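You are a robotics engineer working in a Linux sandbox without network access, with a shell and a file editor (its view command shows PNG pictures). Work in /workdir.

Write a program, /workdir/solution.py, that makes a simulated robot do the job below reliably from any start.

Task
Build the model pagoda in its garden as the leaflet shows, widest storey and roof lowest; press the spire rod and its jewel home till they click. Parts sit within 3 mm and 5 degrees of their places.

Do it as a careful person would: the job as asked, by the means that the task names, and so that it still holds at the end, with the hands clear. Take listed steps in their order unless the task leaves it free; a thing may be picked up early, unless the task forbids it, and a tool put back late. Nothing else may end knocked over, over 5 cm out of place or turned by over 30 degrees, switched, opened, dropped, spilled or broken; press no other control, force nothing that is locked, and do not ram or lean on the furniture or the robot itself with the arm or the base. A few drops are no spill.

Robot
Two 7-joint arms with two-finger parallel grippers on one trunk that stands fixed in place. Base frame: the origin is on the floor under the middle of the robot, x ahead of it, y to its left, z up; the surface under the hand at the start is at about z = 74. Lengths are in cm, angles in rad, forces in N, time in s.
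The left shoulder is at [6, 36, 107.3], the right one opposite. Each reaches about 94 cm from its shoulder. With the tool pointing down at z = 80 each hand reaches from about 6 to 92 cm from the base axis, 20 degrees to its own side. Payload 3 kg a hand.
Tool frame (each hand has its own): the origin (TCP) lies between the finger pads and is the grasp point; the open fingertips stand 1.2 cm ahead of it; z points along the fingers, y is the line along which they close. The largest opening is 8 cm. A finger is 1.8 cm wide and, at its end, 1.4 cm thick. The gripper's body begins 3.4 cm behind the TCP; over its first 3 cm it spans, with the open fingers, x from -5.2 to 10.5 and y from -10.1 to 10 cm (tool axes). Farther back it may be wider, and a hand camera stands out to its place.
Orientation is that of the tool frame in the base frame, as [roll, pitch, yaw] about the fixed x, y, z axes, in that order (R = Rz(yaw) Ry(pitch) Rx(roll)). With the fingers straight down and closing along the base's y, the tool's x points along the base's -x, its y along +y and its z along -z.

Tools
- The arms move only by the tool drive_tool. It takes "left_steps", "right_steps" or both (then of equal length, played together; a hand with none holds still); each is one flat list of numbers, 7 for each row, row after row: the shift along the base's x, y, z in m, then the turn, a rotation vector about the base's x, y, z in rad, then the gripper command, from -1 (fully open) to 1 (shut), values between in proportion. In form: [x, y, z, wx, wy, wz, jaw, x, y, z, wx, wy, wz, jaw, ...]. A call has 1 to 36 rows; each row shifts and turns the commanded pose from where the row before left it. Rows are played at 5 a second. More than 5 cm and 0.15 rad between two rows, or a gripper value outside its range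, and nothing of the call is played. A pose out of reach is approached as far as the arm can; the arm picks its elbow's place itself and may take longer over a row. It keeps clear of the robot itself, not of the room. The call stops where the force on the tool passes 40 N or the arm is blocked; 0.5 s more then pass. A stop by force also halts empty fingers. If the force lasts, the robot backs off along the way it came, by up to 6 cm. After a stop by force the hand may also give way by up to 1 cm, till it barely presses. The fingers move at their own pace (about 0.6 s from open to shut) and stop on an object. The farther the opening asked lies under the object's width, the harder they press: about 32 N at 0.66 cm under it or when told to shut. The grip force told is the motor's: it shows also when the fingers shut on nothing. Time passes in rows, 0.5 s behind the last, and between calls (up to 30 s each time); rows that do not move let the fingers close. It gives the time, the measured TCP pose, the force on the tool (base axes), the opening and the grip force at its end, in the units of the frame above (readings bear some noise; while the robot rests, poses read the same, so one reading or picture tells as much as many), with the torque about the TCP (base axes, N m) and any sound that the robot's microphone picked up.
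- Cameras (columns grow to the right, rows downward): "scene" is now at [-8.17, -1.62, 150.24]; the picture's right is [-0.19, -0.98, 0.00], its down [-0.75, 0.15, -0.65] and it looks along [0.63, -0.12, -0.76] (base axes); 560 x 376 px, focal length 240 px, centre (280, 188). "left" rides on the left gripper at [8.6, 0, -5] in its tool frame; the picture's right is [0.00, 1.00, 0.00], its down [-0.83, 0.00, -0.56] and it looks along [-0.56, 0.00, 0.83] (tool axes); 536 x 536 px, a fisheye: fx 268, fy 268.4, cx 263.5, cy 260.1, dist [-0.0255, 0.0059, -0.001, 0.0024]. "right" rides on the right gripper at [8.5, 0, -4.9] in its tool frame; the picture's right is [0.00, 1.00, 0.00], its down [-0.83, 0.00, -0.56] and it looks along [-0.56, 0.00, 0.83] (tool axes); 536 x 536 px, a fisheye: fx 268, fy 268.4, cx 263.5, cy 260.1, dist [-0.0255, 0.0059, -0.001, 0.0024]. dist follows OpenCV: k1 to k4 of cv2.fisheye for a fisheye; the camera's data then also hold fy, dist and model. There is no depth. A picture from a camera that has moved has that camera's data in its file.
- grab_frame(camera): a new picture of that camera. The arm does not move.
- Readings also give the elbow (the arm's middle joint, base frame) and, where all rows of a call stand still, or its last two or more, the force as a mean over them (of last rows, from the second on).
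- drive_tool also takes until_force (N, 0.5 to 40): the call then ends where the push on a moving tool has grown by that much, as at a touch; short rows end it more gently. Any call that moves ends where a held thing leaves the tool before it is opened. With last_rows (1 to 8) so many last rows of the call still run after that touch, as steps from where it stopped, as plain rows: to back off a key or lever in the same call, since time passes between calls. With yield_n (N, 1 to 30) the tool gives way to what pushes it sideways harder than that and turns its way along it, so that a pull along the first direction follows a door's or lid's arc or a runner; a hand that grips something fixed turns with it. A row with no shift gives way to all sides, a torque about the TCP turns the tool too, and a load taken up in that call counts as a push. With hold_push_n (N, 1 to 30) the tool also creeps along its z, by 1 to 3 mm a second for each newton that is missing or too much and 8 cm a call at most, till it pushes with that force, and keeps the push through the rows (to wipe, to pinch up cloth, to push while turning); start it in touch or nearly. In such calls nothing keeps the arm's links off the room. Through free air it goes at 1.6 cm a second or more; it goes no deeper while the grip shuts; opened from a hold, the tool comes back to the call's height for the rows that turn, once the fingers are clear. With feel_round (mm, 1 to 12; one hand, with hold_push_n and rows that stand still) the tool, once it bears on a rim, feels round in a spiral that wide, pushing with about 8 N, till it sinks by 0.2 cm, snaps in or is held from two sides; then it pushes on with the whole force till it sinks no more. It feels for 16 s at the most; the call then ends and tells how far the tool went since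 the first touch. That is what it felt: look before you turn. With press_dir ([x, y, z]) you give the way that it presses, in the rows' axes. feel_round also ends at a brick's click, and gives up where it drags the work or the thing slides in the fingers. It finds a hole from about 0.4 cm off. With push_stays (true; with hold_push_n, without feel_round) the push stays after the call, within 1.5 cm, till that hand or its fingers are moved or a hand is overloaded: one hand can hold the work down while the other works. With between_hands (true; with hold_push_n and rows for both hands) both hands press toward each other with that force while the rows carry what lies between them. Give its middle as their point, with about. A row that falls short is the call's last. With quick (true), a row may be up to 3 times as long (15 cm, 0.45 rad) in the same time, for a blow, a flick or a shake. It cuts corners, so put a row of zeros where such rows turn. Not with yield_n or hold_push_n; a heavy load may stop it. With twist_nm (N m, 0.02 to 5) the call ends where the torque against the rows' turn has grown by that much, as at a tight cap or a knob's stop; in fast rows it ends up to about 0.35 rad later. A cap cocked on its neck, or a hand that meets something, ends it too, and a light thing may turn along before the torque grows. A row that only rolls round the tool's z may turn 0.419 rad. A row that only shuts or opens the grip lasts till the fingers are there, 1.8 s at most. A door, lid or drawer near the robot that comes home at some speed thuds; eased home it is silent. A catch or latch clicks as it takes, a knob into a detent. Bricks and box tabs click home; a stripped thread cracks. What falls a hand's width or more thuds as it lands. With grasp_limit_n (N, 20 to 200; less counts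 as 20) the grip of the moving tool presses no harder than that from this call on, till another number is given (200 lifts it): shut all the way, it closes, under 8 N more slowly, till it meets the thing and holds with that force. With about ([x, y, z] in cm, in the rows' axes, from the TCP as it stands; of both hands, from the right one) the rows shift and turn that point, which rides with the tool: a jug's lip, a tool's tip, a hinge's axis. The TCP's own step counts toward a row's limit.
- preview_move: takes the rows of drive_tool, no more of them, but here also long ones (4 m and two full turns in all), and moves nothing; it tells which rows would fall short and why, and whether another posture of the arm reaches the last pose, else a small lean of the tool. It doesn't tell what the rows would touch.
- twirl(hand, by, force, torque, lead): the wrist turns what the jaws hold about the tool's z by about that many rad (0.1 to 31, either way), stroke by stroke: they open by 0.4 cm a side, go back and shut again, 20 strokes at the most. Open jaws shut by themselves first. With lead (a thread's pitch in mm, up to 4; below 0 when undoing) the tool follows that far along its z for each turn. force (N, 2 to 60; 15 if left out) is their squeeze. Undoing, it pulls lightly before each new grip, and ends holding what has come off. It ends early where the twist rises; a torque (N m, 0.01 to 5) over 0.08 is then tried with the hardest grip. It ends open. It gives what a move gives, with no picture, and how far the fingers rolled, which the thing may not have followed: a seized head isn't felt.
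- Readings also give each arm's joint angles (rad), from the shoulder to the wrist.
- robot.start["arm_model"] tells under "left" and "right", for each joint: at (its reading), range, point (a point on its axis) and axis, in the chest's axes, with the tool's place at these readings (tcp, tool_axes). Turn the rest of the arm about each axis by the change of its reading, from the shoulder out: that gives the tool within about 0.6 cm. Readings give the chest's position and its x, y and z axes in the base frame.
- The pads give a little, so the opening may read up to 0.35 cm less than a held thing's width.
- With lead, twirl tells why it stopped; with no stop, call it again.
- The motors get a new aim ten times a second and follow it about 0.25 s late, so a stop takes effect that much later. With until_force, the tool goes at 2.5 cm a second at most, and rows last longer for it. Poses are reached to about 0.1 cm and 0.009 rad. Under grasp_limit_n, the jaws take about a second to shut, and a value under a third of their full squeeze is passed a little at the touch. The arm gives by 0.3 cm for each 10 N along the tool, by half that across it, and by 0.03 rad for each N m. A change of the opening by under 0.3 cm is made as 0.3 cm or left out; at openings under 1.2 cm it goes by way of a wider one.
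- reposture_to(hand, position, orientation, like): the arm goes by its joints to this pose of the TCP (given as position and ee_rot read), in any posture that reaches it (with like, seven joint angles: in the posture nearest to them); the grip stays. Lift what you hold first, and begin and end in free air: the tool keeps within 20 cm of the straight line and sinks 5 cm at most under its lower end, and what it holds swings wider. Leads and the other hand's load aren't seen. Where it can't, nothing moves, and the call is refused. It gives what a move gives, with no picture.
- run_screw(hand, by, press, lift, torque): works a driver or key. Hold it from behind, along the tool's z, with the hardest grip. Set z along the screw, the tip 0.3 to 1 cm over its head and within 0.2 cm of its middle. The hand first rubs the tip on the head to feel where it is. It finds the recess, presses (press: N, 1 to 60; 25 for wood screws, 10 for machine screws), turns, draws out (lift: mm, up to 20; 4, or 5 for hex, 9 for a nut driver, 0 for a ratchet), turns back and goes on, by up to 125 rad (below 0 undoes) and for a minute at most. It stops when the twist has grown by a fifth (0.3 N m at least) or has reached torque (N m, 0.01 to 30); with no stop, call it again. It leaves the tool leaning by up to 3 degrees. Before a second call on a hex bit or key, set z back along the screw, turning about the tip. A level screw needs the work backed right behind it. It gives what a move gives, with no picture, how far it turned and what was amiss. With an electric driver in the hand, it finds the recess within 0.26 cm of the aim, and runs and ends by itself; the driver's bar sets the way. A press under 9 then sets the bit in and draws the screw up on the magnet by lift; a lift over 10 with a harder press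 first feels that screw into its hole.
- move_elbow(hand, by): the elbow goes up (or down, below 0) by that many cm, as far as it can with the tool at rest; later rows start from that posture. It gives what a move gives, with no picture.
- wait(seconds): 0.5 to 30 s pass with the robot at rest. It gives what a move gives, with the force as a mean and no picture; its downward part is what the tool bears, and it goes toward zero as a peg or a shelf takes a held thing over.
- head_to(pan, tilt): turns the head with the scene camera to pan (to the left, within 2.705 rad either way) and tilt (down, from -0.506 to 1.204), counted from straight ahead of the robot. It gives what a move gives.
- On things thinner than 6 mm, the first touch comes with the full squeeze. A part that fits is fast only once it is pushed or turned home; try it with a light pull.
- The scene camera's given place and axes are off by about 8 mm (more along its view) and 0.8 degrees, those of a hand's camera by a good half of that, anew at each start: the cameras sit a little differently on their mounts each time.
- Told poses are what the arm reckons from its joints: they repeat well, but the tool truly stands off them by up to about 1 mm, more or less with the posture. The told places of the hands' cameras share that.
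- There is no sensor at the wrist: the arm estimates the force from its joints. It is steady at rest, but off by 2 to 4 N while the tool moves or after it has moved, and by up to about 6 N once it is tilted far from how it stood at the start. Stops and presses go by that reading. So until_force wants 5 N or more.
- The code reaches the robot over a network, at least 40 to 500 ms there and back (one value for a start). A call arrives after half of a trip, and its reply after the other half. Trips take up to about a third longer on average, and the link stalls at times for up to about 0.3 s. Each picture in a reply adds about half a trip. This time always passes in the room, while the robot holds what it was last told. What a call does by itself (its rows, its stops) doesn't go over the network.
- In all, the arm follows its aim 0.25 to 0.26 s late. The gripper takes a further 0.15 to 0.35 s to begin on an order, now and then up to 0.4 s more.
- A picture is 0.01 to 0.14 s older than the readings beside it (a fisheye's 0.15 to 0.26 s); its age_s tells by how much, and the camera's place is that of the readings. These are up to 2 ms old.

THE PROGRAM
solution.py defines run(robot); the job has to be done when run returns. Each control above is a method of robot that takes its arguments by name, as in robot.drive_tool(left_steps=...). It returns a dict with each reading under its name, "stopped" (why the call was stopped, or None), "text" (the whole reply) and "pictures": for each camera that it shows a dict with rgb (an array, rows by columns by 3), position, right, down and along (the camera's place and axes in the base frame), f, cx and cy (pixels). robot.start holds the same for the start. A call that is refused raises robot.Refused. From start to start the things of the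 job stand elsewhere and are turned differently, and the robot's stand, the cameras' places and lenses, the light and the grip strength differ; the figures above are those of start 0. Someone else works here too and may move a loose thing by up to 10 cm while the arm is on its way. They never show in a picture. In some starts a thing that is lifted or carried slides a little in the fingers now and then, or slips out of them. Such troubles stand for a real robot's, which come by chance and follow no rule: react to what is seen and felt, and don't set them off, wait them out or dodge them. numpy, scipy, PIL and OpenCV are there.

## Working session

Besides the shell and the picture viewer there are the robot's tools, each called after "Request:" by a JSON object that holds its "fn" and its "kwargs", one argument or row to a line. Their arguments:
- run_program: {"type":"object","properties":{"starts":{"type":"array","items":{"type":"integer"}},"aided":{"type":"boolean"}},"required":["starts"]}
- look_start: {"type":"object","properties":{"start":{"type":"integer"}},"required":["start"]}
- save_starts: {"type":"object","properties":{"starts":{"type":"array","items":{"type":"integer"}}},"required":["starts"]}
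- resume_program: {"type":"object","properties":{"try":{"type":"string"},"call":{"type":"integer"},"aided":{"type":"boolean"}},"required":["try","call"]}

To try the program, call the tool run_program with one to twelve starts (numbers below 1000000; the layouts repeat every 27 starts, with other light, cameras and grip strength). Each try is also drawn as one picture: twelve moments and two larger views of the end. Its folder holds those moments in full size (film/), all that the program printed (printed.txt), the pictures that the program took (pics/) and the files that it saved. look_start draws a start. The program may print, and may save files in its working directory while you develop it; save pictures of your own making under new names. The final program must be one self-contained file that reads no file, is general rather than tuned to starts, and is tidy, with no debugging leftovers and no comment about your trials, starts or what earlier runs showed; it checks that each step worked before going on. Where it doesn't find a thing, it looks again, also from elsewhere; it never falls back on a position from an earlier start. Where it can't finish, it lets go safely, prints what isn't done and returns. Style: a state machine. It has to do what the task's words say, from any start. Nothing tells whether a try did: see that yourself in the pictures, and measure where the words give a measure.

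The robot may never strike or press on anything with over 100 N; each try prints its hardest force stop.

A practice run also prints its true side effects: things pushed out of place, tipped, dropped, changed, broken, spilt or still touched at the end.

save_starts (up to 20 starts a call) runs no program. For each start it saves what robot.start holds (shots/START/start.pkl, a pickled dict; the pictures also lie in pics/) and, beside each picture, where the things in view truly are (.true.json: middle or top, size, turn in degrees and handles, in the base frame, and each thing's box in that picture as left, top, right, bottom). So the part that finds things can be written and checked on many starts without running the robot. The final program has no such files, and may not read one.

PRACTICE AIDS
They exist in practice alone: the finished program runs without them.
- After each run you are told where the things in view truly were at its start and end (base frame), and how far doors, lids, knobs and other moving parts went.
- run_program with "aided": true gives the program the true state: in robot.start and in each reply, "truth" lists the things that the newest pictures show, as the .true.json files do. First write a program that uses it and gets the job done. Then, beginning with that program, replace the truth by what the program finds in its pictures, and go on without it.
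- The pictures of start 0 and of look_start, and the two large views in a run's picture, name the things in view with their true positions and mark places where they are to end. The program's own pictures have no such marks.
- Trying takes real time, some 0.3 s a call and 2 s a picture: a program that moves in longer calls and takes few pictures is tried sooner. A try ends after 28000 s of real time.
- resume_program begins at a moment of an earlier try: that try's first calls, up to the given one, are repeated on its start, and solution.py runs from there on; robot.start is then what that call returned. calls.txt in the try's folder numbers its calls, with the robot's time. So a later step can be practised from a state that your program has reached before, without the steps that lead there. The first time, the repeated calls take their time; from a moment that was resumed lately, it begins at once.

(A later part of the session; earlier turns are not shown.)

View /workdir/v/a.png

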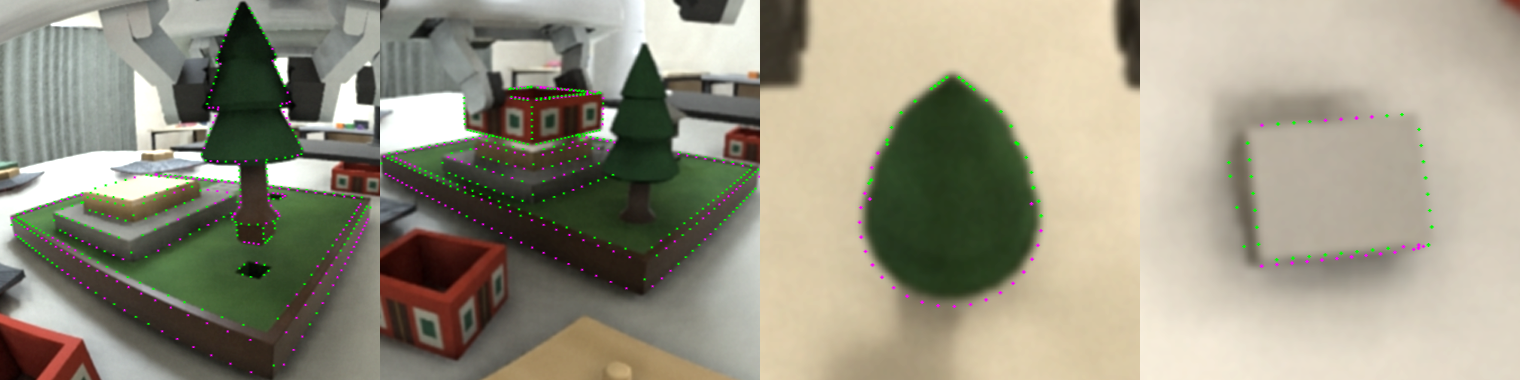

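```bash
cd /workdir && ls && wc -l src/* && cat build.sh && cat solution.py && cat devrun.py && cat devhooks.py
```

```text
__pycache__
brief.py
build.sh
cal0.pkl
cal1.pkl
dbg.py
dev.py
devhooks.py
devrun.py
ed.py
explore1.py
f1.py
f2.py
f3.py
f4.py
f5.py
f6.py
f7.py
fitdev.py
garden27.pkl
js.py
k1.py
kin.py
pics
rec.py
replay.py
runs
shots
sol.py
solution.py
src
src_021
start0
stats.py
truth27.pkl
v
vlib.py
  128 src/1_geometry.py
  327 src/2_shapes.py
  306 src/3_vision.py
  275 src/4_arms.py
  305 src/5_scene.py
  259 src/6_plans.py
   84 src/7_fitting.py
  378 src/8_states.py
 2062 total
#!/bin/bash
cd /workdir; cat src/[0-9]_*.py > sol.py
import sys; sys.path.insert(0,'/workdir')
import devrun
def run(robot): devrun.main(robot)
"""dev only: runs the state machine with logs, checkpoints and sheets"""
import pickle,time,os,sys,io,traceback,json
import sol,dbg
from sol import *
from rec import Recorder
KINDS={k.name:k for k in PARTS+[GARDEN,RACK,LEAFLET]}
class P(pickle.Pickler):
    def persistent_id(s,o):
        if isinstance(o,Kind) and o.name in KINDS: return ('kind',o.name)
        if isinstance(o,Lens): return ('lens',o.side)
        if type(o).__name__ in('Recorder','Player','Traced'): return ('robot',0)
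        if isinstance(o,View): return ('view',0)
def load_job(path,robot):
    lenses=pickle.load(open(os.path.dirname(path)+'/lenses.pkl','rb'))
    class U(pickle.Unpickler):
        def persistent_load(s,p):
            if p[0]=='lens':
                l=Lens({**lenses[p[1]],'rgb':np.zeros((536,536,3))}); l.side=p[1]; return l
            return KINDS[p[1]] if p[0]=='kind' else robot if p[0]=='robot' else None
    job,name,n=U(open(path,'rb')).load(); return job,name,n,lenses
def log(*a):
    with open('trace.txt','a') as f: print(*a,file=f)
def f2(v,n=2): return ' '.join(f'{x:.{n}f}' for x in np.ravel(v))
def off(m): return f2(m[:3,3])+' / '+f2(turn_between(np.eye(4),m)/DEGREE,1)
def main(robot,resume=None,stop=None,hook=None):
    robot=Recorder(robot)
    if resume:
        job,name,robot.n,lenses=load_job(resume,robot); state=getattr(job,name); open('resumed','w')
    else:
        job=Job(robot); state=job.find_garden
        lenses={a.side:{k:v for k,v in robot.start['pictures'][a.side].items() if k!='rgb'} for a in job.rig.arms}
        for a in job.rig.arms: a.lens.side=a.side
    pickle.dump(lenses,open('lenses.pkl','wb'))
    import devhooks; devhooks.install(job,robot,log)
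    t0=time.time()
    while state:
        name=state.__name__
        if name not in('find_garden','calibrate','survey'): P(open(f'job_{robot.n}_{name}.pkl','wb')).dump((job,name,robot.n))
        log(f'[{robot.n}] t{robot.last.get("t",0):.0f} cpu{time.process_time():.0f} {name}',devhooks.describe(job,name))
        if stop and stop(job,name): break
        try: state=(hook and hook(job,name)) or state()
        except Exception:
            log(traceback.format_exc()); print('CRASH',traceback.format_exc()[-400:]); break
    print('built',sum(bool(s.body) for s in job.slots),'tries',''.join(str(min(9,s.tries)) for s in job.slots),f'cpu {time.process_time():.0f} real {time.time()-t0:.0f}')
import sol,dbg,cv2
from sol import *
def f2(v,n=2): return ' '.join(f'{x:.{n}f}' for x in np.ravel(v))
def off(m): return f2(m[:3,3])+' / '+f2(turn_between(np.eye(4),m)/DEGREE,1)
MISS=[]
def tilt(t): return np.arccos(-t[2,2])/DEGREE
def describe(job,name):
    tr=job.transfer
    if name=='approach':
        pick,place=tr.body.pose@tr.hold,tr.target@tr.hold
        return f'=== {"" if tr.slot else "VIA "}{tr.body.kind.name} {tr.arm.side[0]} c{tr.cost:.1f} w{tr.width:.1f} t{tilt(pick):.0f}/{tilt(place):.0f} y{swing_and_yaw(pick)[1]/DEGREE:.0f}/{swing_and_yaw(place)[1]/DEGREE:.0f} at {f2(tr.body.middle,1)}'
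    if name=='grasp': return f'q{tr.body.quality:.2f} at {f2(tr.body.middle)}'
    if name=='carry': return f'open {tr.arm.opening}'
    if name=='search': return 'missing '+str([k.name for k in job.scene.missing()])
    if name=='align' and not job.looks and not job.pecks:
        o=job.rig.other(tr.arm); d=placed(o.pose,CAMERA)-placed(job.slot.pose,(0,0,job.slot.depth))
        return f'observer az{np.arctan2(d[1],d[0])/DEGREE:.0f} rise{np.arcsin(d[2]/length(d))/DEGREE:.0f} d{length(d):.0f} t{tilt(o.pose):.0f}'
    if name=='choose' and MISS: return MISS.pop()
    return ''
def install(job,robot,log):
    def joint(arm,scene,views,orig=sol.measure_joint):
        slot=job.slot; orig(arm,scene,views); garden,bodies=scene.garden,scene.bodies
        L=arm.load; rel=inverse(alike(L.kind,slot.pose,L.pose))@L.pose
        log(f'   [{robot.n}] joint {off(rel)} grip {off(job.transfer.hold@arm.grip)} q{agreement(L,views,bodies):.2f} base q{agreement(slot.base.body,views,bodies):.2f} drift {f2((inverse(views[1].told@views[1].arm.mount)@views[1].pose)[:3,3])} garden {f2(garden.pose[:3,3])}')
        crop=[L,Body(L.kind,slot.pose)]
        dbg.sheet([dbg.draw(v,[L]+[b for b in bodies if b.built],bodies,380,crop,f'{robot.n} {L.kind.name}',pad=22) for v in views],f'j_{robot.n}.png',2)
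    sol.measure_joint=joint
    def seating(body,slot,scene,views,orig=sol.measure_seating):
        m=orig(body,slot,scene,views); MISS.append(f'miss {f2(m[:3,3])} {lean(m)/DEGREE:.0f}d ax {f2((body.pose-slot.place)[:2,3])} q{body.quality:.2f}')
        if body.quality<0.45 or length(m[:3,3])>0.2: dbg.sheet([dbg.draw(v,[body]+[b for b in scene.bodies if b.built],scene.bodies,380,[body,Body(body.kind,slot.pose)],f'{robot.n} seat',pad=22) for v in views],f'j_{robot.n}.png',2)
        return m
    sol.measure_seating=seating
    def creep(rig,arm,goal,stride=0.45,force=8,orig=Rig.creep):
        ok=orig(rig,arm,goal,stride,force); r=robot.last
        if stride<0.3 or not ok:
            rel=off(inverse(alike(arm.load.kind,job.slot.pose,arm.load.pose))@arm.load.pose) if arm.load and job.transfer.slot else 'miss '+f2(arm.pose[:3,3]-goal[:3,3])
            log(f'   [{robot.n}] creep {"ok" if ok else "STOP"} {rel} F {f2(arm.force,1)} T {f2(r[arm.side+"_wrist_torque"])} {r.get("heard") or ""} {"" if ok else "" if "as much as was asked" in str(r["stopped"]) else str(r["stopped"])[:110]}')
        return ok
    Rig.creep=creep
    def travel(rig,arm,goal,spheres,orig=Rig.travel):
        n=robot.n; ok=orig(rig,arm,goal,spheres)
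        if not ok: log(f'   [{robot.n}] travel failed {arm.side} calls {robot.n-n} {f2(goal[:3,3],0)} {robot.last.get("stopped") if robot.n-n>1 else ""}')
        return ok
    Rig.travel=travel
```

```bash
cd /workdir && cat src/1_* src/2_*
```

```text
"""Builds the model pagoda in its garden with two arms and their hand cameras.

Lengths are in cm, angles in rad. A pose is a 4x4 matrix in the base frame.
"""
from dataclasses import dataclass, replace
from functools import cached_property, lru_cache
from itertools import islice, product

import cv2
import numpy as np
from scipy.spatial import ConvexHull
from scipy.spatial.transform import Rotation

TABLE = 74.0
WORK_AREA = ((20.0, -82.0), (99.0, 52.0))
DEGREE = np.pi / 180
QUARTER = np.pi / 2


# ---------------------------------------------------------------- geometry

def frame(shift=(0, 0, 0), turn=(0, 0, 0)):
    """The pose with this origin and this rotation vector."""
    pose = np.eye(4)
    pose[:3, :3] = cv2.Rodrigues(np.array(turn, float))[0]
    pose[:3, 3] = shift
    return pose


def yawed(angle):
    return frame(turn=(0, 0, angle))


def pitched(angle):
    return frame(turn=(0, angle, 0))


def lifted(height):
    return frame((0, 0, height))


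def inverse(pose):
    return np.linalg.inv(pose)


def placed(pose, points):
    return np.asarray(points, float) @ pose[:3, :3].T + pose[:3, 3]


def length(vectors):
    return np.sqrt(np.einsum("...i,...i", vectors, vectors))


def unit(vectors):
    return vectors / np.maximum(length(vectors), 1e-9)[..., None]


def turn_between(start, end):
    """The rotation vector, in base axes, that turns one pose into the other."""
    return Rotation.from_matrix(end[:3, :3] @ start[:3, :3].T).as_rotvec()


def turn_onto(start, end):
    """The rotation vector that lays one unit vector onto another."""
    axis = np.cross(start, end)
    return unit(axis) * np.arctan2(length(axis), np.dot(start, end))


def turned_about(point, turn):
    return frame(point, turn) @ frame(-np.asarray(point))


def wrapped(angle, period=2 * np.pi):
    return (angle + period / 2) % period - period / 2


def lean(pose):
    """How far the pose's z is from straight up."""
    return np.arccos(np.clip(pose[2, 2], -1, 1))


def levelled(pose):
    return turned_about(pose[:3, 3], turn_onto(pose[:3, 2], np.eye(3)[2])) @ pose


def yaw_of(pose):
    return np.arctan2(pose[1, 0] - pose[0, 1], pose[0, 0] + pose[1, 1])


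def pointing(position, yaw=0.0, tilt=0.0):
    """A tool pose: fingers down, then tilted away from the camera's side, then turned."""
    return frame(position, (0, 0, yaw)) @ pitched(np.pi - tilt)


def swing_and_yaw(tool):
    swing = turn_onto(np.array([0, 0, -1.0]), tool[:3, 2])
    level = frame(turn=-swing) @ tool
    return swing, np.arctan2(-level[0, 1], level[1, 1])


def shares(distance, angle, stride):
    """Progress after each row of a move, gentler at both ends."""
    count = int(np.ceil(max(distance / stride, angle / 0.12))) + 1
    steps = np.ones(count)
    steps[[0, -1]] = 0.5
    return np.cumsum(steps) / steps.sum()


def straight(start, end, stride):
    """Poses along the direct way between two poses."""
    shift, turn = end[:3, 3] - start[:3, 3], turn_between(start, end)
    return [frame(start[:3, 3] + s * shift, s * turn) @ frame(-start[:3, 3]) @ start
            for s in shares(length(shift), length(turn), stride)]


def sweep(start, end, spin, stride):
    """Poses between two tool poses, turning the way round that is nearest to spin."""
    (swing, yaw), (end_swing, end_yaw) = swing_and_yaw(start), swing_and_yaw(end)
    spin += wrapped(end_yaw - yaw - spin)
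    shift, tip = end[:3, 3] - start[:3, 3], end_swing - swing
    return [frame(start[:3, 3] + s * shift, swing + s * tip) @ pointing((0, 0, 0), yaw + s * spin)
            for s in shares(length(shift), abs(spin) + length(tip), stride)]


def box_corners(low, high):
    return np.array(list(product(*zip(low, high))), float)


# ---------------------------------------------------------------- shapes of the parts

PLAIN, RED, GOLD, WOOD, GREEN, SLATE, STONE, BROWN, UNSEEN = range(9)


def square(half, z, deep=None, x=0.0, y=0.0):
    """Corners of a level rectangle that spans half each way in x, and deep in y."""
    return np.array([[1, 1, 0], [-1, 1, 0], [-1, -1, 0], [1, -1, 0]]) * (half, deep or half, 0) + (x, y, z)


def circle(radius, z, count=16):
    angles = np.arange(count) * 2 * np.pi / count
    return np.c_[radius * np.cos(angles), radius * np.sin(angles), np.full(count, z)]


class Shape:
    """Coloured convex solids, with sample points along the edges that show in pictures."""

    def __init__(self, spacing=0.3):
        self.spacing = spacing
        self.matt_above = np.inf     # above this height only its contour shows
        self.planes, self.colours, self.corners = [], [], []
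        self.edges, self.flanks = [], []

    def solid(self, colour, *loops):
        self.corners.append(np.vstack(loops))
        self.planes.append(np.unique(ConvexHull(self.corners[-1]).equations.round(5), axis=0))
        self.colours.append(colour)

    def edge(self, start, end, facing=(0, 0, 0)):
        """A sharp edge; with facing, one that counts only when seen from that side."""
        start, run = np.array(start, float), np.subtract(end, start)
        count = max(1, int(length(run) / self.spacing) - 1)
        self.edges += [(start + run * (i + 1) / (count + 1), unit(run), facing) for i in range(count)]

    def loop(self, corners):
        for start, end in zip(corners, np.roll(corners, -1, 0)):
            self.edge(start, end)

    def block(self, colour, lower, upper, foot=True):
        self.solid(colour, lower, upper)
        for corners in [upper] + [lower] * foot:
            self.loop(corners)
        if upper[0, 2] - lower[0, 2] > 0.45:
            for start, end in zip(lower, upper):
                self.edge(start, end)

    def peg(self, colour, half, top, chamfer):
        self.solid(colour, square(half - chamfer, 0), square(half, chamfer), square(half, top))
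        self.loop(square(half - chamfer / 2, chamfer / 2))
        for start, end in zip(square(half, chamfer), square(half, top)):
            self.edge(start, end)

    def rim(self, radius, z):
        points = circle(radius, z, max(10, int(22 * radius)))
        self.edges += [(point, (-point[1] / radius, point[0] / radius, 0), (0, 0, 0)) for point in points]

    def turned(self, colour, *profile):
        """A convex solid of revolution through these (radius, height) pairs."""
        self.solid(colour, *[circle(*point) for point in profile])
        for (r0, z0), (r1, z1) in zip(profile, profile[1:]):
            count = max(1, round(np.hypot(r1 - r0, z1 - z0) / 0.22))
            self.flanks += [(r0 + (r1 - r0) * s, z0 + (z1 - z0) * s, (r1 - r0) / (z1 - z0))
                            for s in (np.arange(count) + 0.5) / count]

    def finish(self):
        most = max(map(len, self.planes))
        self.planes = np.array([np.resize(planes, (most, 4)) for planes in self.planes], np.float32)
        self.colours = np.array(self.colours)
        self.edges = np.array(self.edges, float).reshape(-1, 3, 3)
        self.flanks = np.array(self.flanks).reshape(-1, 3)
        self.corners = np.vstack(self.corners)
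        self.low, self.high = self.corners.min(0), self.corners.max(0)
        self.middle = (self.low + self.high) / 2
        self.radius = length(self.corners - self.middle).max()
        return self

    def cast(self, origins, directions, shrink=0.0):
        """How far each ray goes to the shape (inf if it misses), and the colour it meets."""
        normals = self.planes[..., :3].reshape(-1, 3).T
        layout = (-1, *self.planes.shape[:2])
        out = (np.float32(origins) @ normals).reshape(layout) + self.planes[..., 3] + np.float32(shrink)
        rate = (np.float32(directions) @ normals).reshape(layout) + np.float32(1e-9)
        crossing = -out / rate
        enter = np.where(rate < 0, crossing, 0).max(2)
        enter[enter >= np.where(rate > 0, crossing, np.inf).min(2)] = np.inf
        return enter.min(1), self.colours[enter.argmin(1)]

    def outline(self, eye):
        """Edge points and their tangents, with the contours of round solids as seen from eye."""
        points, tangents, facing = self.edges.transpose(1, 0, 2)
        shown = ((eye - points) * facing).sum(1) >= 0
        if (matt := points[:, 2] > self.matt_above).any():
            shown[matt] = np.isinf(self.cast(eye, points[matt] * (1.08, 1.08, 1) - eye)[0])
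        points, tangents = [points[shown]], [tangents[shown]]
        radius, z, slope = self.flanks.T
        cosine = (radius + slope * (eye[2] - z)) / np.hypot(*eye[:2])
        radius, z, slope, cosine = (values[abs(cosine) < 0.97] for values in (radius, z, slope, cosine))
        for side in (1, -1):
            angle = np.arctan2(eye[1], eye[0]) + side * np.arccos(cosine)
            points.append(np.c_[radius * np.cos(angle), radius * np.sin(angle), z])
            tangents.append(unit(np.c_[slope * np.cos(angle), slope * np.sin(angle), np.ones_like(z)]))
        return np.vstack(points), np.vstack(tangents)

    @cached_property
    def skin(self):
        """Points all over the surface, for keeping clear of it."""
        step = np.clip(self.radius / 16, 0.35, 1.2)
        points = [self.corners]
        for axis, side in product(range(3), (1, -1)):
            spans = [np.linspace(a + 0.02, b - 0.02, int((b - a) / step) + 2) for a, b in zip(self.low, self.high)]
            spans[axis] = [-30.0 * side]
            origins = np.array(list(product(*spans)))
            direction = np.eye(3)[axis] * side
            depth = self.cast(origins, np.tile(direction, (len(origins), 1)))[0]
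            points.append(origins[depth < 99] + depth[depth < 99, None] * direction)
        points = np.vstack(points)
        return points[np.unique((points / step).round(), axis=0, return_index=True)[1]]


LAWN = 1.58
STAIR_SEAT = (-2.816, 0.0, 0.6)
LANTERN_SEATS = [(-5.2, 4.5, LAWN - 0.89), (-5.2, -4.5, LAWN - 0.89)]
TREE_SEAT = (4.5, 8.4, LAWN - 0.87)
PAGODA_SEAT = (2.6, 0.0, 2.59)
STOREY_HEIGHT, PLUG_LENGTH, ROOF_DECK, CAP_TOP = 2.2, 0.71, 1.8, 4.06
ROD_LENGTH, ROD_DEPTH, DOME_HEIGHT, JEWEL_DEPTH = 6.8, 1.17, 1.21, 0.97


def garden_shape():
    shape = Shape(0.7)
    x, deck = PAGODA_SEAT[0], PAGODA_SEAT[2]
    shape.block(BROWN, square(7.91, 0.28, 10.915), square(7.91, LAWN + 0.02, 10.915))
    shape.solid(GREEN, square(7.45, 1.0, 10.445), square(7.45, LAWN + 0.025, 10.445))
    shape.loop(square(7.45, LAWN + 0.02, 10.445))
    shape.block(STONE, square(3.986, LAWN + 0.02, x=x), square(3.986, deck, x=x))
    shape.block(WOOD, square(2.467, deck, x=x), square(2.467, 3.345, x=x))
    shape.block(WOOD, square(2.467, 3.345, x=x), square(2.33, 3.587, x=x), foot=False)
    shape.solid(STONE, *[square(1.75, z, 1.5, -5.7) for z in (1.0, LAWN + 0.028)])
    shape.spacing = 0.3
    sockets = [(0.72, 0.72, seat) for seat in LANTERN_SEATS] + [(0.52, 0.52, TREE_SEAT), (1.123, 1.546, STAIR_SEAT)]
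    for half, deep, (x, y, _) in sockets:
        shape.solid(UNSEEN, *[square(half, z, deep, x, y) for z in (1.0, LAWN + 0.028)])
        shape.loop(square(half, LAWN + 0.02, deep, x, y))
    return shape.finish()


def leaflet_shape():
    shape = Shape(1.2)

    def sheet(left, right, low, high, front):
        return placed(pitched(0.6), [(-front, y, z) for y, z in [(left, low), (right, low), (right, high), (left, high)]])

    for colour, bounds, front in [(PLAIN, (20.85, -20.85, 1.0, 30.5), 0), (GREEN, (-10.55, -19.45, 2.3, 9.0), 0.01),
                                  (SLATE, (-12.75, -17.35, 4.4, 8.9), 0.02)]:
        shape.solid(colour, sheet(*bounds, front), sheet(*bounds, -0.8))
        shape.loop(sheet(*bounds, front))
        shape.spacing = 0.5
    for bounds in (10.05, 0, 1.8, 28.7), (20.15, -10.05, 10.5, 19.6):
        shape.loop(sheet(*bounds, 0))
    return shape.finish()


def rack_shape():
    shape = Shape(0.7)
    shape.block(WOOD, square(13.25, 0, 2.6), square(13.25, 1.5, 2.6))
    return shape.finish()


def storey_shape(half):
    shape = Shape()
    for k in range(4):
        shape.solid(RED, *[placed(yawed(k * QUARTER), square(0.2, z, half, half - 0.2)) for z in (0, STOREY_HEIGHT)])
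    for size, z in product((half, half - 0.39), (0, STOREY_HEIGHT)):
        shape.loop(square(size, z))
    for corner in square(half, 0):
        shape.edge(corner, corner + (0, 0, STOREY_HEIGHT))
    return shape.finish()


def roof_shape(half, plug, capped):
    shape = Shape(0.4)
    shape.peg(WOOD, plug, PLUG_LENGTH, 0.14)
    shape.solid(SLATE, square(half - 0.03, 0.8), square(half - 0.03, 0.92), square(half - 1.2, 1.1))
    along = np.linspace(-0.92, 0.92, 18)
    for k, (z, rise, side) in product(range(4), [(0.78, 0.05, 1), (0.93, 0.2, -1)]):
        eave = placed(yawed(k * QUARTER), np.c_[np.full(18, half), along * half, z + rise * along ** 2])
        for start, end in zip(eave, eave[1:]):
            shape.edge(start, end, side * yawed(k * QUARTER)[:3, 0])
    if capped:
        shape.solid(SLATE, square(half - 1.2, 1.1), square(1.1, 2.7))
        shape.spacing = 0.25
        shape.block(GOLD, square(1.106, 2.71), square(1.106, CAP_TOP))
        shape.loop(square(0.32, CAP_TOP))
    else:
        boss = plug - 0.24
        shape.solid(SLATE, square(half - 1.2, 1.1), square(boss + 0.6, ROOF_DECK))
        shape.block(WOOD, square(boss, ROOF_DECK), square(boss, 2.65))
        shape.block(WOOD, square(boss, 2.65), square(boss - 0.1, 2.9), foot=False)
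    return shape.finish()


def lantern_shape():
    shape = Shape(0.25)
    shape.peg(STONE, 0.69, 0.89, 0.1)
    shape.block(STONE, square(1.0, 0.89), square(1.0, 1.19))
    shape.solid(STONE, square(1.0, 1.19), square(0.5, 1.45))
    shape.block(STONE, square(0.5, 1.45), square(0.5, 2.5), foot=False)
    shape.block(STONE, square(0.8, 2.5), square(0.8, 3.78))
    shape.block(STONE, square(1.15, 3.78), square(1.15, 4.0))
    shape.block(STONE, square(1.15, 4.0), square(0.17, 4.74), foot=False)
    for k in range(4):
        shape.loop(placed(yawed(k * QUARTER) @ frame((0.8, 0, 3.17), (0, QUARTER, 0)), square(0.37, 0, 0.41)))
    return shape.finish()


def stair_shape():
    shape = Shape(0.25)
    steps = [(-1.1, 1.3), (-0.37, 1.63), (0.35, 1.96)]
    for front, top in steps:
        shape.solid(STONE, *[square((1.1 - front) / 2, z, 1.49, (1.1 + front) / 2) for z in (0, top)])
    profile = [(-1.1, 0), steps[0], (-0.37, 1.3), steps[1], (0.35, 1.63), steps[2], (1.1, 1.96), (1.1, 0)]
    for x, z in profile:
        shape.edge((x, -1.49, z), (x, 1.49, z))
    for y in (-1.49, 1.49):
        shape.loop(np.array([(x, y, z) for x, z in profile]))
    return shape.finish()


def tree_shape():
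    shape = Shape(0.17)
    shape.matt_above = 4
    shape.peg(BROWN, 0.5, 0.87, 0.1)
    shape.turned(BROWN, (0.48, 1.3), (0.44, 3.05))
    for colour, foot, head in [(BROWN, (0.82, 0.87), (0.48, 1.3)), (GREEN, (1.68, 3.05), (0.96, 4.67)),
                               (GREEN, (1.38, 4.67), (0.8, 6.18)), (GREEN, (0.985, 6.18), (0.08, 8.31))]:
        shape.turned(colour, foot, head)
        shape.rim(*foot)
    return shape.finish()


def gold_shape(profile, rims):
    shape = Shape()
    shape.turned(GOLD, *profile)
    for rim in rims:
        shape.rim(*rim)
    return shape.finish()


@dataclass(eq=False)
class Kind:
    """A kind of thing, the ways it can rest, and where fingers may take it."""
    name: str
    shape: Shape
    colour: int
    fold: int                # how many turns about its axis look alike; 0 if it is round
    widths: tuple = ()       # width between the pads, closing along its y and, if it differs, along its x
    floors: tuple = ()       # the height on it down to which the fingers reach, likewise
    shifts: tuple = (0,)     # how far off its axis the pads may lie
    tips: tuple = ()         # the turns about its x and y, from upright, in which it may lie
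    tumbles: tuple = ()      # those in which it lies only after a fall
    count: int = 1

    def tip_of(self, pose):
        """In which of its ways it rests at this pose."""
        return min((UPRIGHT, *self.tips, *self.tumbles), key=lambda tip: lean(pose @ inverse(frame(turn=(*tip, 0)))))

    def rest(self, tip, x, y, yaw, ground=TABLE):
        """Its pose when it rests with its middle over this spot."""
        turn = yawed(yaw) @ frame(turn=(*tip, 0))
        middle = placed(turn, self.shape.middle)
        return frame((x - middle[0], y - middle[1], ground - placed(turn, self.shape.corners)[:, 2].min())) @ turn

    @property
    def sides(self):
        """From how many sides it can be gripped."""
        return 4 if self.fold and self is not TREE else 24


UPRIGHT, LYING, INVERTED = (0, 0), (0, QUARTER), (0, np.pi)
SIZES = ("widest", "wide", "middling", "narrow", "narrowest")
HALVES = (2.9, 2.65, 2.4, 2.15, 1.9)
GARDEN = Kind("garden", garden_shape(), GREEN, 1)
RACK = Kind("rack", rack_shape(), WOOD, 2)
LEAFLET = Kind("leaflet", leaflet_shape(), GREEN, 1)
STOREYS = [Kind(size + " storey", storey_shape(half), RED, 4, (2 * half,), (0.55,), (0, half - 0.9), (), (LYING,))
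           for size, half in zip(SIZES, HALVES)]
ROOFS = [Kind(size + " roof", roof_shape(half + 2.82, half - 0.435, False), SLATE, 4, (2 * half - 1.37,), (1.92,))
         for size, half in zip(SIZES, HALVES[:4])]
ROOFS.append(Kind("narrowest roof", roof_shape(4.72, 1.465, True), SLATE, 4, (2.2,), (2.85,)))
TREE = Kind("tree", tree_shape(), GREEN, 4, (2.7,), (3.92,), (0, 0.3), ((0, 1.88),))
LANTERN = Kind("lantern", lantern_shape(), STONE, 4, (2.3,), (3.05,), (0, 0.3, 0.6), ((0, 1.52),), count=2)
STAIR = Kind("stair", stair_shape(), STONE, 1, (3.0, 2.2), (1.12, 0.25), (0, 0.25, 0.6), (),
             (LYING, (0, -QUARTER), (0, -2.716), (QUARTER, 0), (-QUARTER, 0)))
ROD = Kind("rod", gold_shape([(0.28, 0), (0.28, ROD_LENGTH)], [(0.24, 0), (0.24, ROD_LENGTH)]),
           GOLD, 0, (0.58,), (3.0,), (0, 1.0), (LYING,))
DOME = Kind("dome", gold_shape([(1.04, 0), (1.04, 0.5), (0.96, 0.78), (0.76, 1.04), (0.52, DOME_HEIGHT)],
                               [(1.04, 0), (0.32, 0), (0.32, DOME_HEIGHT)]), GOLD, 0, (2.08,), (0.13,))
RINGS = Kind("ring stack", gold_shape([(0.84, 0), (0.84, 3.4)], [(0.84, 0), (0.84, 3.4), (0.33, 0), (0.33, 3.4)]),
             GOLD, 0, (1.7,), (1.1,), (0, 0.5, 0.8), (LYING,))
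JEWEL = Kind("jewel", gold_shape([(0.62, 0), (0.78, 0.3), (0.78, 1.2), (0.44, 1.75), (0.04, 2.25)],
                                 [(0.62, 0), (0.3, 0)]), GOLD, 0, (1.56,), (0.14,), (0, 0.55, 0.8), (LYING,))
PARTS = [*ROOFS, *STOREYS, TREE, LANTERN, STAIR, ROD, DOME, RINGS, JEWEL]


@dataclass(eq=False)
class Body:
    """One thing in the room."""
    kind: Kind
    pose: np.ndarray
    quality: float = 0.0
    held: bool = False
    built: bool = False

    @property
    def shape(self):
        return self.kind.shape

    @property
    def middle(self):
        return placed(self.pose, self.shape.middle)

    def spheres(self):
        points = placed(self.pose, self.shape.skin)
        return np.c_[points, np.zeros(len(points))]
```

```bash
cd /workdir && cat src/3_*
```

```text
# ---------------------------------------------------------------- pictures

# log(R/G) and log(B/G) of each colour, against the table's
TINTS = [(PLAIN, 0, 0), (SLATE, -0.07, 0.12), (WOOD, 0.15, -0.28), (BROWN, 0.28, -0.2), (RED, 0.55, -0.12),
         (RED, 1.0, -0.25), (GREEN, -0.24, -0.32), (GREEN, -0.42, -0.3), (GOLD, 0.2, -0.7), (GOLD, 0.3, -1.2)]


def tint_table():
    tints = np.array(TINTS)
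    steps = (np.arange(256) - 128) / 64
    grid = np.stack(np.meshgrid(steps, steps, indexing="ij"), -1)
    return tints[length(grid[:, :, None] - tints[:, 1:]).argmin(2), 0].astype(np.uint8)


def likeness_table():
    """How much a pixel's colour (column) speaks for a surface's colour (row)."""
    table = np.full((9, 9), -0.4, np.float32)
    table[:, PLAIN], table[:, STONE], table[:, UNSEEN] = -1, -0.7, 0
    for one, other, likeness in [(STONE, SLATE, 0), (WOOD, BROWN, 0.5), (WOOD, GOLD, 0.2), (GOLD, BROWN, 0.1),
                                 (RED, BROWN, 0.3)]:
        table[one, other] = table[other, one] = likeness
    np.fill_diagonal(table, 1)
    table[UNSEEN] = 0
    return table


TINT_TABLE, LIKENESS = tint_table(), likeness_table()


class Lens:
    """A fisheye's mapping between directions and pixels."""

    def __init__(self, picture):
        self.focal = np.array([picture["f"], picture["fy"]])
        self.centre = np.array([picture["cx"], picture["cy"]])
        self.series = np.r_[np.ravel(picture["dist"])[::-1], 1]
        self.size = np.array(picture["rgb"].shape[1::-1])
        flat = (np.stack(np.meshgrid(*map(np.arange, self.size)), -1) - self.centre) / self.focal
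        bent = angle = length(flat)
        for _ in range(5):
            angle = bent / np.polyval(self.series, angle ** 2)
        self.rays = np.dstack([unit(flat) * np.sin(angle)[..., None], np.cos(angle)]).astype(np.float32)
        self.lit = bent < 1.06
        self.lit[[0, -1]] = self.lit[:, [0, -1]] = False

    def project(self, local):
        angle = np.arctan2(length(local[..., :2]), local[..., 2])
        bent = angle * np.polyval(self.series, np.minimum(angle, 1.5) ** 2)
        return self.centre + self.focal * unit(local[..., :2]) * bent[..., None]


def blocked(eye, points, bodies):
    """Which of the points one of the bodies hides from this eye."""
    reach, sight = length(points - eye), unit(points - eye)
    hidden = np.zeros(len(points), bool)
    for body in bodies:
        middle = body.middle - eye
        nearest = np.clip(sight @ middle, 0, reach)
        near = ~hidden & (length(sight * nearest[:, None] - middle) < body.shape.radius)
        if near.any():
            origin = (eye - body.pose[:3, 3]) @ body.pose[:3, :3]
            hidden[near] = body.shape.cast(origin, sight[near] @ body.pose[:3, :3], 0.03)[0] < reach[near]
    return hidden


class View:
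    """One picture of a hand camera, and where that camera stood."""

    def __init__(self, picture, arm, hands):
        self.arm, self.lens, self.hands = arm, arm.lens, hands
        axes = np.transpose([picture[axis] for axis in ("right", "down", "along")])
        self.told = frame(picture["position"], Rotation.from_matrix(axes).as_rotvec())
        self.drift = np.zeros(6)
        self.pose = self.told @ arm.mount
        self.image = cv2.GaussianBlur(np.ascontiguousarray(picture["rgb"]), (0, 0), 0.6)

    @property
    def eye(self):
        return self.pose[:3, 3]

    def smoothed(self):
        return cv2.GaussianBlur(self.image.astype(np.float32), (0, 0), 0.8) + 4

    @cached_property
    def labels(self):
        """Each pixel's colour class."""
        smooth = self.smoothed()
        rays = self.lens.rays[::6, ::6].reshape(-1, 3) @ self.pose[:3, :3].T
        spots = self.eye + rays * ((self.eye[2] - TABLE) / np.maximum(-rays[:, 2], 1e-3))[:, None]
        colours = smooth[::6, ::6].reshape(-1, 3)
        table = in_work_area(spots) & self.lens.lit[::6, ::6].ravel() & (colours.max(1) < 252)
        colours = colours[table] if table.sum() > 200 else colours
        tints = np.log(colours[:, ::2] / colours[:, 1:2])
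        pale = (abs(tints) < 0.25).all(1) & (colours[:, 1] >= np.percentile(colours[:, 1], 40))
        white = np.median(tints[pale], 0) if pale.any() else 0
        tint = np.log(smooth[..., ::2] / smooth[..., 1:2]) - white
        index = np.clip(tint * 64 + 128.5, 0, 255).astype(np.uint8)
        labels = TINT_TABLE[index[..., 0], index[..., 1]]
        light = np.where(labels == GREEN, np.percentile(colours[:, 1], 80), smooth[..., 1])
        around = cv2.morphologyEx(light[::4, ::4], cv2.MORPH_CLOSE, np.ones((19, 19)))
        dark = light < 0.86 * cv2.resize(around, light.shape[::-1])
        labels[(labels == PLAIN) & dark] = STONE
        labels[smooth.min(2) > 215] = PLAIN
        labels[~self.lens.lit] = UNSEEN
        return labels

    @cached_property
    def ridges(self):
        """For each of eight directions, how clearly each pixel lies on an edge across it."""
        smooth = self.smoothed()
        slopes = np.stack([cv2.Sobel(smooth, -1, *order) / 8 for order in ((1, 0), (0, 1))], -1)
        slopes = np.take_along_axis(slopes, length(slopes).argmax(2)[..., None, None], 2)[:, :, 0]
        slopes *= 255 / (length(slopes) + 0.025 * smooth[..., 1] + 1)[..., None]
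        return np.array([np.uint8(abs(slopes @ np.float32(way[:2]))) for way in circle(1, 0)[:8]])

    def project(self, points):
        return self.lens.project((points - self.eye) @ self.pose[:3, :3])

    def index(self, pixels):
        """Rows and columns of these pixels, kept within the picture."""
        pixels = np.clip(pixels + 0.5, 0, self.lens.size - 1).astype(int)
        return pixels[..., 1], pixels[..., 0]

    def hidden(self, points, bodies):
        """Which of the points lie behind one of the bodies or a hand, or out of the picture."""
        return ~self.lens.lit[self.index(self.project(points))] | blocked(self.eye, points, [*self.hands, *bodies])

    def outline(self, body, others):
        """The body's visible edge points, their pixels, and the edges' normals in the picture."""
        points, tangents = body.shape.outline(placed(inverse(body.pose), self.eye))
        points = placed(body.pose, points)
        pixels = self.project(points)
        along = self.project(points + 0.01 * tangents @ body.pose[:3, :3].T) - pixels
        shown = length(along) * length(points - self.eye) > 0.003 * self.lens.focal[0]
        shown &= ~self.hidden(points, [body] + [other for other in others if other is not body])
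        return points[shown], pixels[shown], unit(along[shown])[:, ::-1] * (-1, 1)

    def render(self, body, step):
        """The pixels, every step, that the body covers; its surface points and colours there."""
        pixels = self.project(placed(body.pose, body.shape.skin[::3]))
        low = np.clip(pixels.min(0) - 6, 0, self.lens.size).astype(int) // step * step
        high = np.clip(pixels.max(0) + 7, 0, self.lens.size).astype(int)
        pixels = np.mgrid[low[0]:high[0]:step, low[1]:high[1]:step].reshape(2, -1).T
        rays = self.lens.rays[pixels[:, 1], pixels[:, 0]] @ self.pose[:3, :3].T
        depth, colours = body.shape.cast(placed(inverse(body.pose), self.eye), rays @ body.pose[:3, :3])
        hit = np.isfinite(depth)
        return pixels[hit], self.eye + rays[hit] * depth[hit, None], colours[hit]

    def face(self, body, others):
        """Some hundred pixels of the body's visible surface, their colours, and their spacing."""
        size = body.shape.radius * self.lens.focal[0] / length(body.middle - self.eye)
        step = max(1, int(size / 11))
        pixels, points, colours = self.render(body, step)
        shown = ~self.hidden(points, [other for other in others if other is not body])
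        return pixels[shown], colours[shown], step

    def probe(self, pixels, normals, reach):
        """The offset of the likeliest edge along each normal, and its contrast."""
        steps = np.arange(-reach - 1, reach + 1.01, 0.25)
        line = pixels[:, None] + steps[:, None] * normals[:, None]
        beside = normals[:, None, ::-1] * (-1, 1)
        profile = sum(cv2.remap(self.image, np.float32(line + k * beside), None, cv2.INTER_CUBIC).astype(np.float32)
                      for k in (-1, 0, 1)) / 3
        slope = cv2.blur(length(profile[:, 4:] - profile[:, :-4]), (3, 1))
        before, here, after, steps = slope[:, :-2], slope[:, 1:-1], slope[:, 2:], steps[3:-3]
        merit = np.sqrt(here) * ((here >= before) & (here > after) & (here > 2.5)) * np.exp(-1.4 * (steps / reach) ** 2)
        best = np.arange(len(pixels)), merit.argmax(1)
        bend = np.minimum(before[best] - 2 * here[best] + after[best], -1e-6)
        offset = steps[best[1]] + np.clip((before[best] - after[best]) / bend, -1, 1) / 8
        return offset, here[best] * (merit[best] > 0)


def in_work_area(points):
    return ((points[..., :2] > WORK_AREA[0]) & (points[..., :2] < WORK_AREA[1])).all(-1)


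# ---------------------------------------------------------------- finding and measuring

@dataclass
class Freedom:
    """Bodies that may move as one, by about these amounts along and about a pose's axes."""
    bodies: list
    anchor: np.ndarray
    sigma: tuple


def resting(body, slack=1.0):
    return Freedom([body], frame(body.middle), (slack, slack, 0.03, 0.006, 0.006, 0.3))


def fit(freedoms, views, others, reaches, calibrate=None):
    """Moves the bodies until their edges lie on those in the pictures.

    Every view but the first may drift a little. With calibrate, an arm, its camera mount is fitted too.
    """
    starts = {body: body.pose for freedom in freedoms for body in freedom.bodies}
    others = list(dict.fromkeys([*others, *starts]))
    sigma = [freedom.sigma for freedom in freedoms] + [(0.1,) * 3 + (0.0015,) * 3] * len(views)
    sigma = np.array(sigma + [(1, 1, 1, 0.02, 0.02, 0.02) if calibrate else (1e-6,) * 6])
    sigma[len(freedoms)] *= 1 if calibrate else 1e-3
    state = np.zeros_like(sigma)
    if calibrate:
        state[len(freedoms):-1] = [view.drift for view in views]
    mount = calibrate.mount if calibrate else None

    def apply():
        for body, start in starts.items():
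            body.pose = start
        for freedom, twist in zip(freedoms, state):
            move = freedom.anchor @ frame(twist[:3], twist[3:]) @ inverse(freedom.anchor)
            for body in freedom.bodies:
                body.pose = move @ body.pose
        if calibrate:
            calibrate.mount = mount @ frame(state[-1, :3], state[-1, 3:])
        for view, twist in zip(views, state[len(freedoms):]):
            view.pose = view.told @ view.arm.mount @ frame(twist[:3], twist[3:])

    def levers(points, slopes, origin, axes):
        return np.c_[slopes @ axes, np.cross(points - origin, slopes) @ axes]

    apply()
    for reach in reaches:
        rows, offsets, contrasts = [], [], []
        for body, (v, view) in product(starts, enumerate(views)):
            points, pixels, normals = view.outline(body, others)
            if not len(points):
                continue
            nudged = view.project(points[:, None] + 0.01 * np.eye(3)) - pixels[:, None]
            slopes = np.einsum("nij,nj->ni", nudged, normals) / 0.01
            row = np.zeros((len(points), *state.shape))
            for f, freedom in enumerate(freedoms):
                if body in freedom.bodies:
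                    row[:, f] = levers(points, slopes, placed(freedom.anchor, state[f, :3]), freedom.anchor[:3, :3])
            row[:, -1] = row[:, len(freedoms) + v] = -levers(points, slopes, view.eye, view.pose[:3, :3])
            rows.append(row.reshape(len(points), -1) * sigma.ravel())
            for collected, values in zip((offsets, contrasts), view.probe(pixels, normals, reach)):
                collected.append(values)
        if not rows:
            return
        rows, offsets, contrasts = np.vstack(rows), np.concatenate(offsets), np.concatenate(contrasts)
        change = np.zeros(state.size)
        for _ in range(6):
            miss = (offsets - rows @ change) / (0.25 * reach)
            weighted = rows.T * (4 * np.minimum(contrasts / 14, 1) / (1 + miss ** 2) ** 2)
            change = np.linalg.solve(weighted @ rows + np.eye(state.size), weighted @ offsets - (state / sigma).ravel())
        state += change.reshape(state.shape) * sigma
        apply()


def evidence(bodies, views, others):
    """How well the pictures bear out the bodies' edges (0 to 1) and their colours (-1 to 1)."""
    support, likeness = [[0]], [[0]]
    for body, view in product(bodies, views):
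        _, pixels, normals = view.outline(body, others)
        if len(pixels) >= 8:
            offset, contrast = view.probe(pixels, normals, 2)
            support.append(np.minimum(contrast / 9, 1) * np.exp(-(offset / 0.8) ** 2))
            pixels, colours, _ = view.face(body, others)
            likeness.append(LIKENESS[colours, view.labels[view.index(pixels)]])
    return np.concatenate(support).mean(), np.concatenate(likeness).mean()


def agreement(body, views, others):
    support, likeness = evidence([body], views, others)
    return support * np.clip((1 + likeness) / 1.4, 0, 1)


def search(kind, poses, shifts, views, others):
    """For each pose, the shift at which the kind best matches the pictures; the best matches first."""
    matches = []
    for pose in poses:
        body = Body(kind, pose)
        score = np.zeros(len(shifts))
        for view in views:
            strides = np.array([1, view.lens.size[0]])
            slide = (view.project(body.middle + shifts) - view.project(body.middle)).round().astype(int) @ strides
            pixels, colours, _ = view.face(body, others)
            thin = slice(None, None, 1 + len(pixels) // 150)
            if len(pixels):
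                seen = view.labels.take(slide[:, None] + pixels[thin] @ strides, mode="clip")
                score += 0.5 * LIKENESS.take(seen + len(LIKENESS) * colours[thin]).mean(1)
            _, pixels, normals = view.outline(body, others)
            thin = slice(None, None, 1 + len(pixels) // 100)
            if len(pixels):
                ways = (np.arctan2(normals[:, 1], normals[:, 0]) * 8 / np.pi).round().astype(int) % 8
                places = ways * view.labels.size + pixels.round().astype(int) @ strides
                score += view.ridges.take(slide[:, None] + places[thin], mode="clip").mean(1) / 255
        body.pose, body.quality = frame(shifts[score.argmax()]) @ pose, score.max()
        matches.append(body)
    return sorted(matches, key=lambda match: -match.quality)


def best_fit(matches, views, others, freedom=resting):
    """Fits each of the matches; gives the one that the pictures bear out best."""
    for body in matches:
        fit([freedom(body)], views, others, (4, 3, 2, 1.5))
        body.quality = agreement(body, views, others)
    return max(matches, key=lambda match: match.quality, default=None)


def grid(axes, reach, step):
    """Shifts within reach along two axes."""
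    steps = np.arange(-round(reach / step), round(reach / step) + 1) * step
    return np.array(list(product(steps, steps))) @ axes
```

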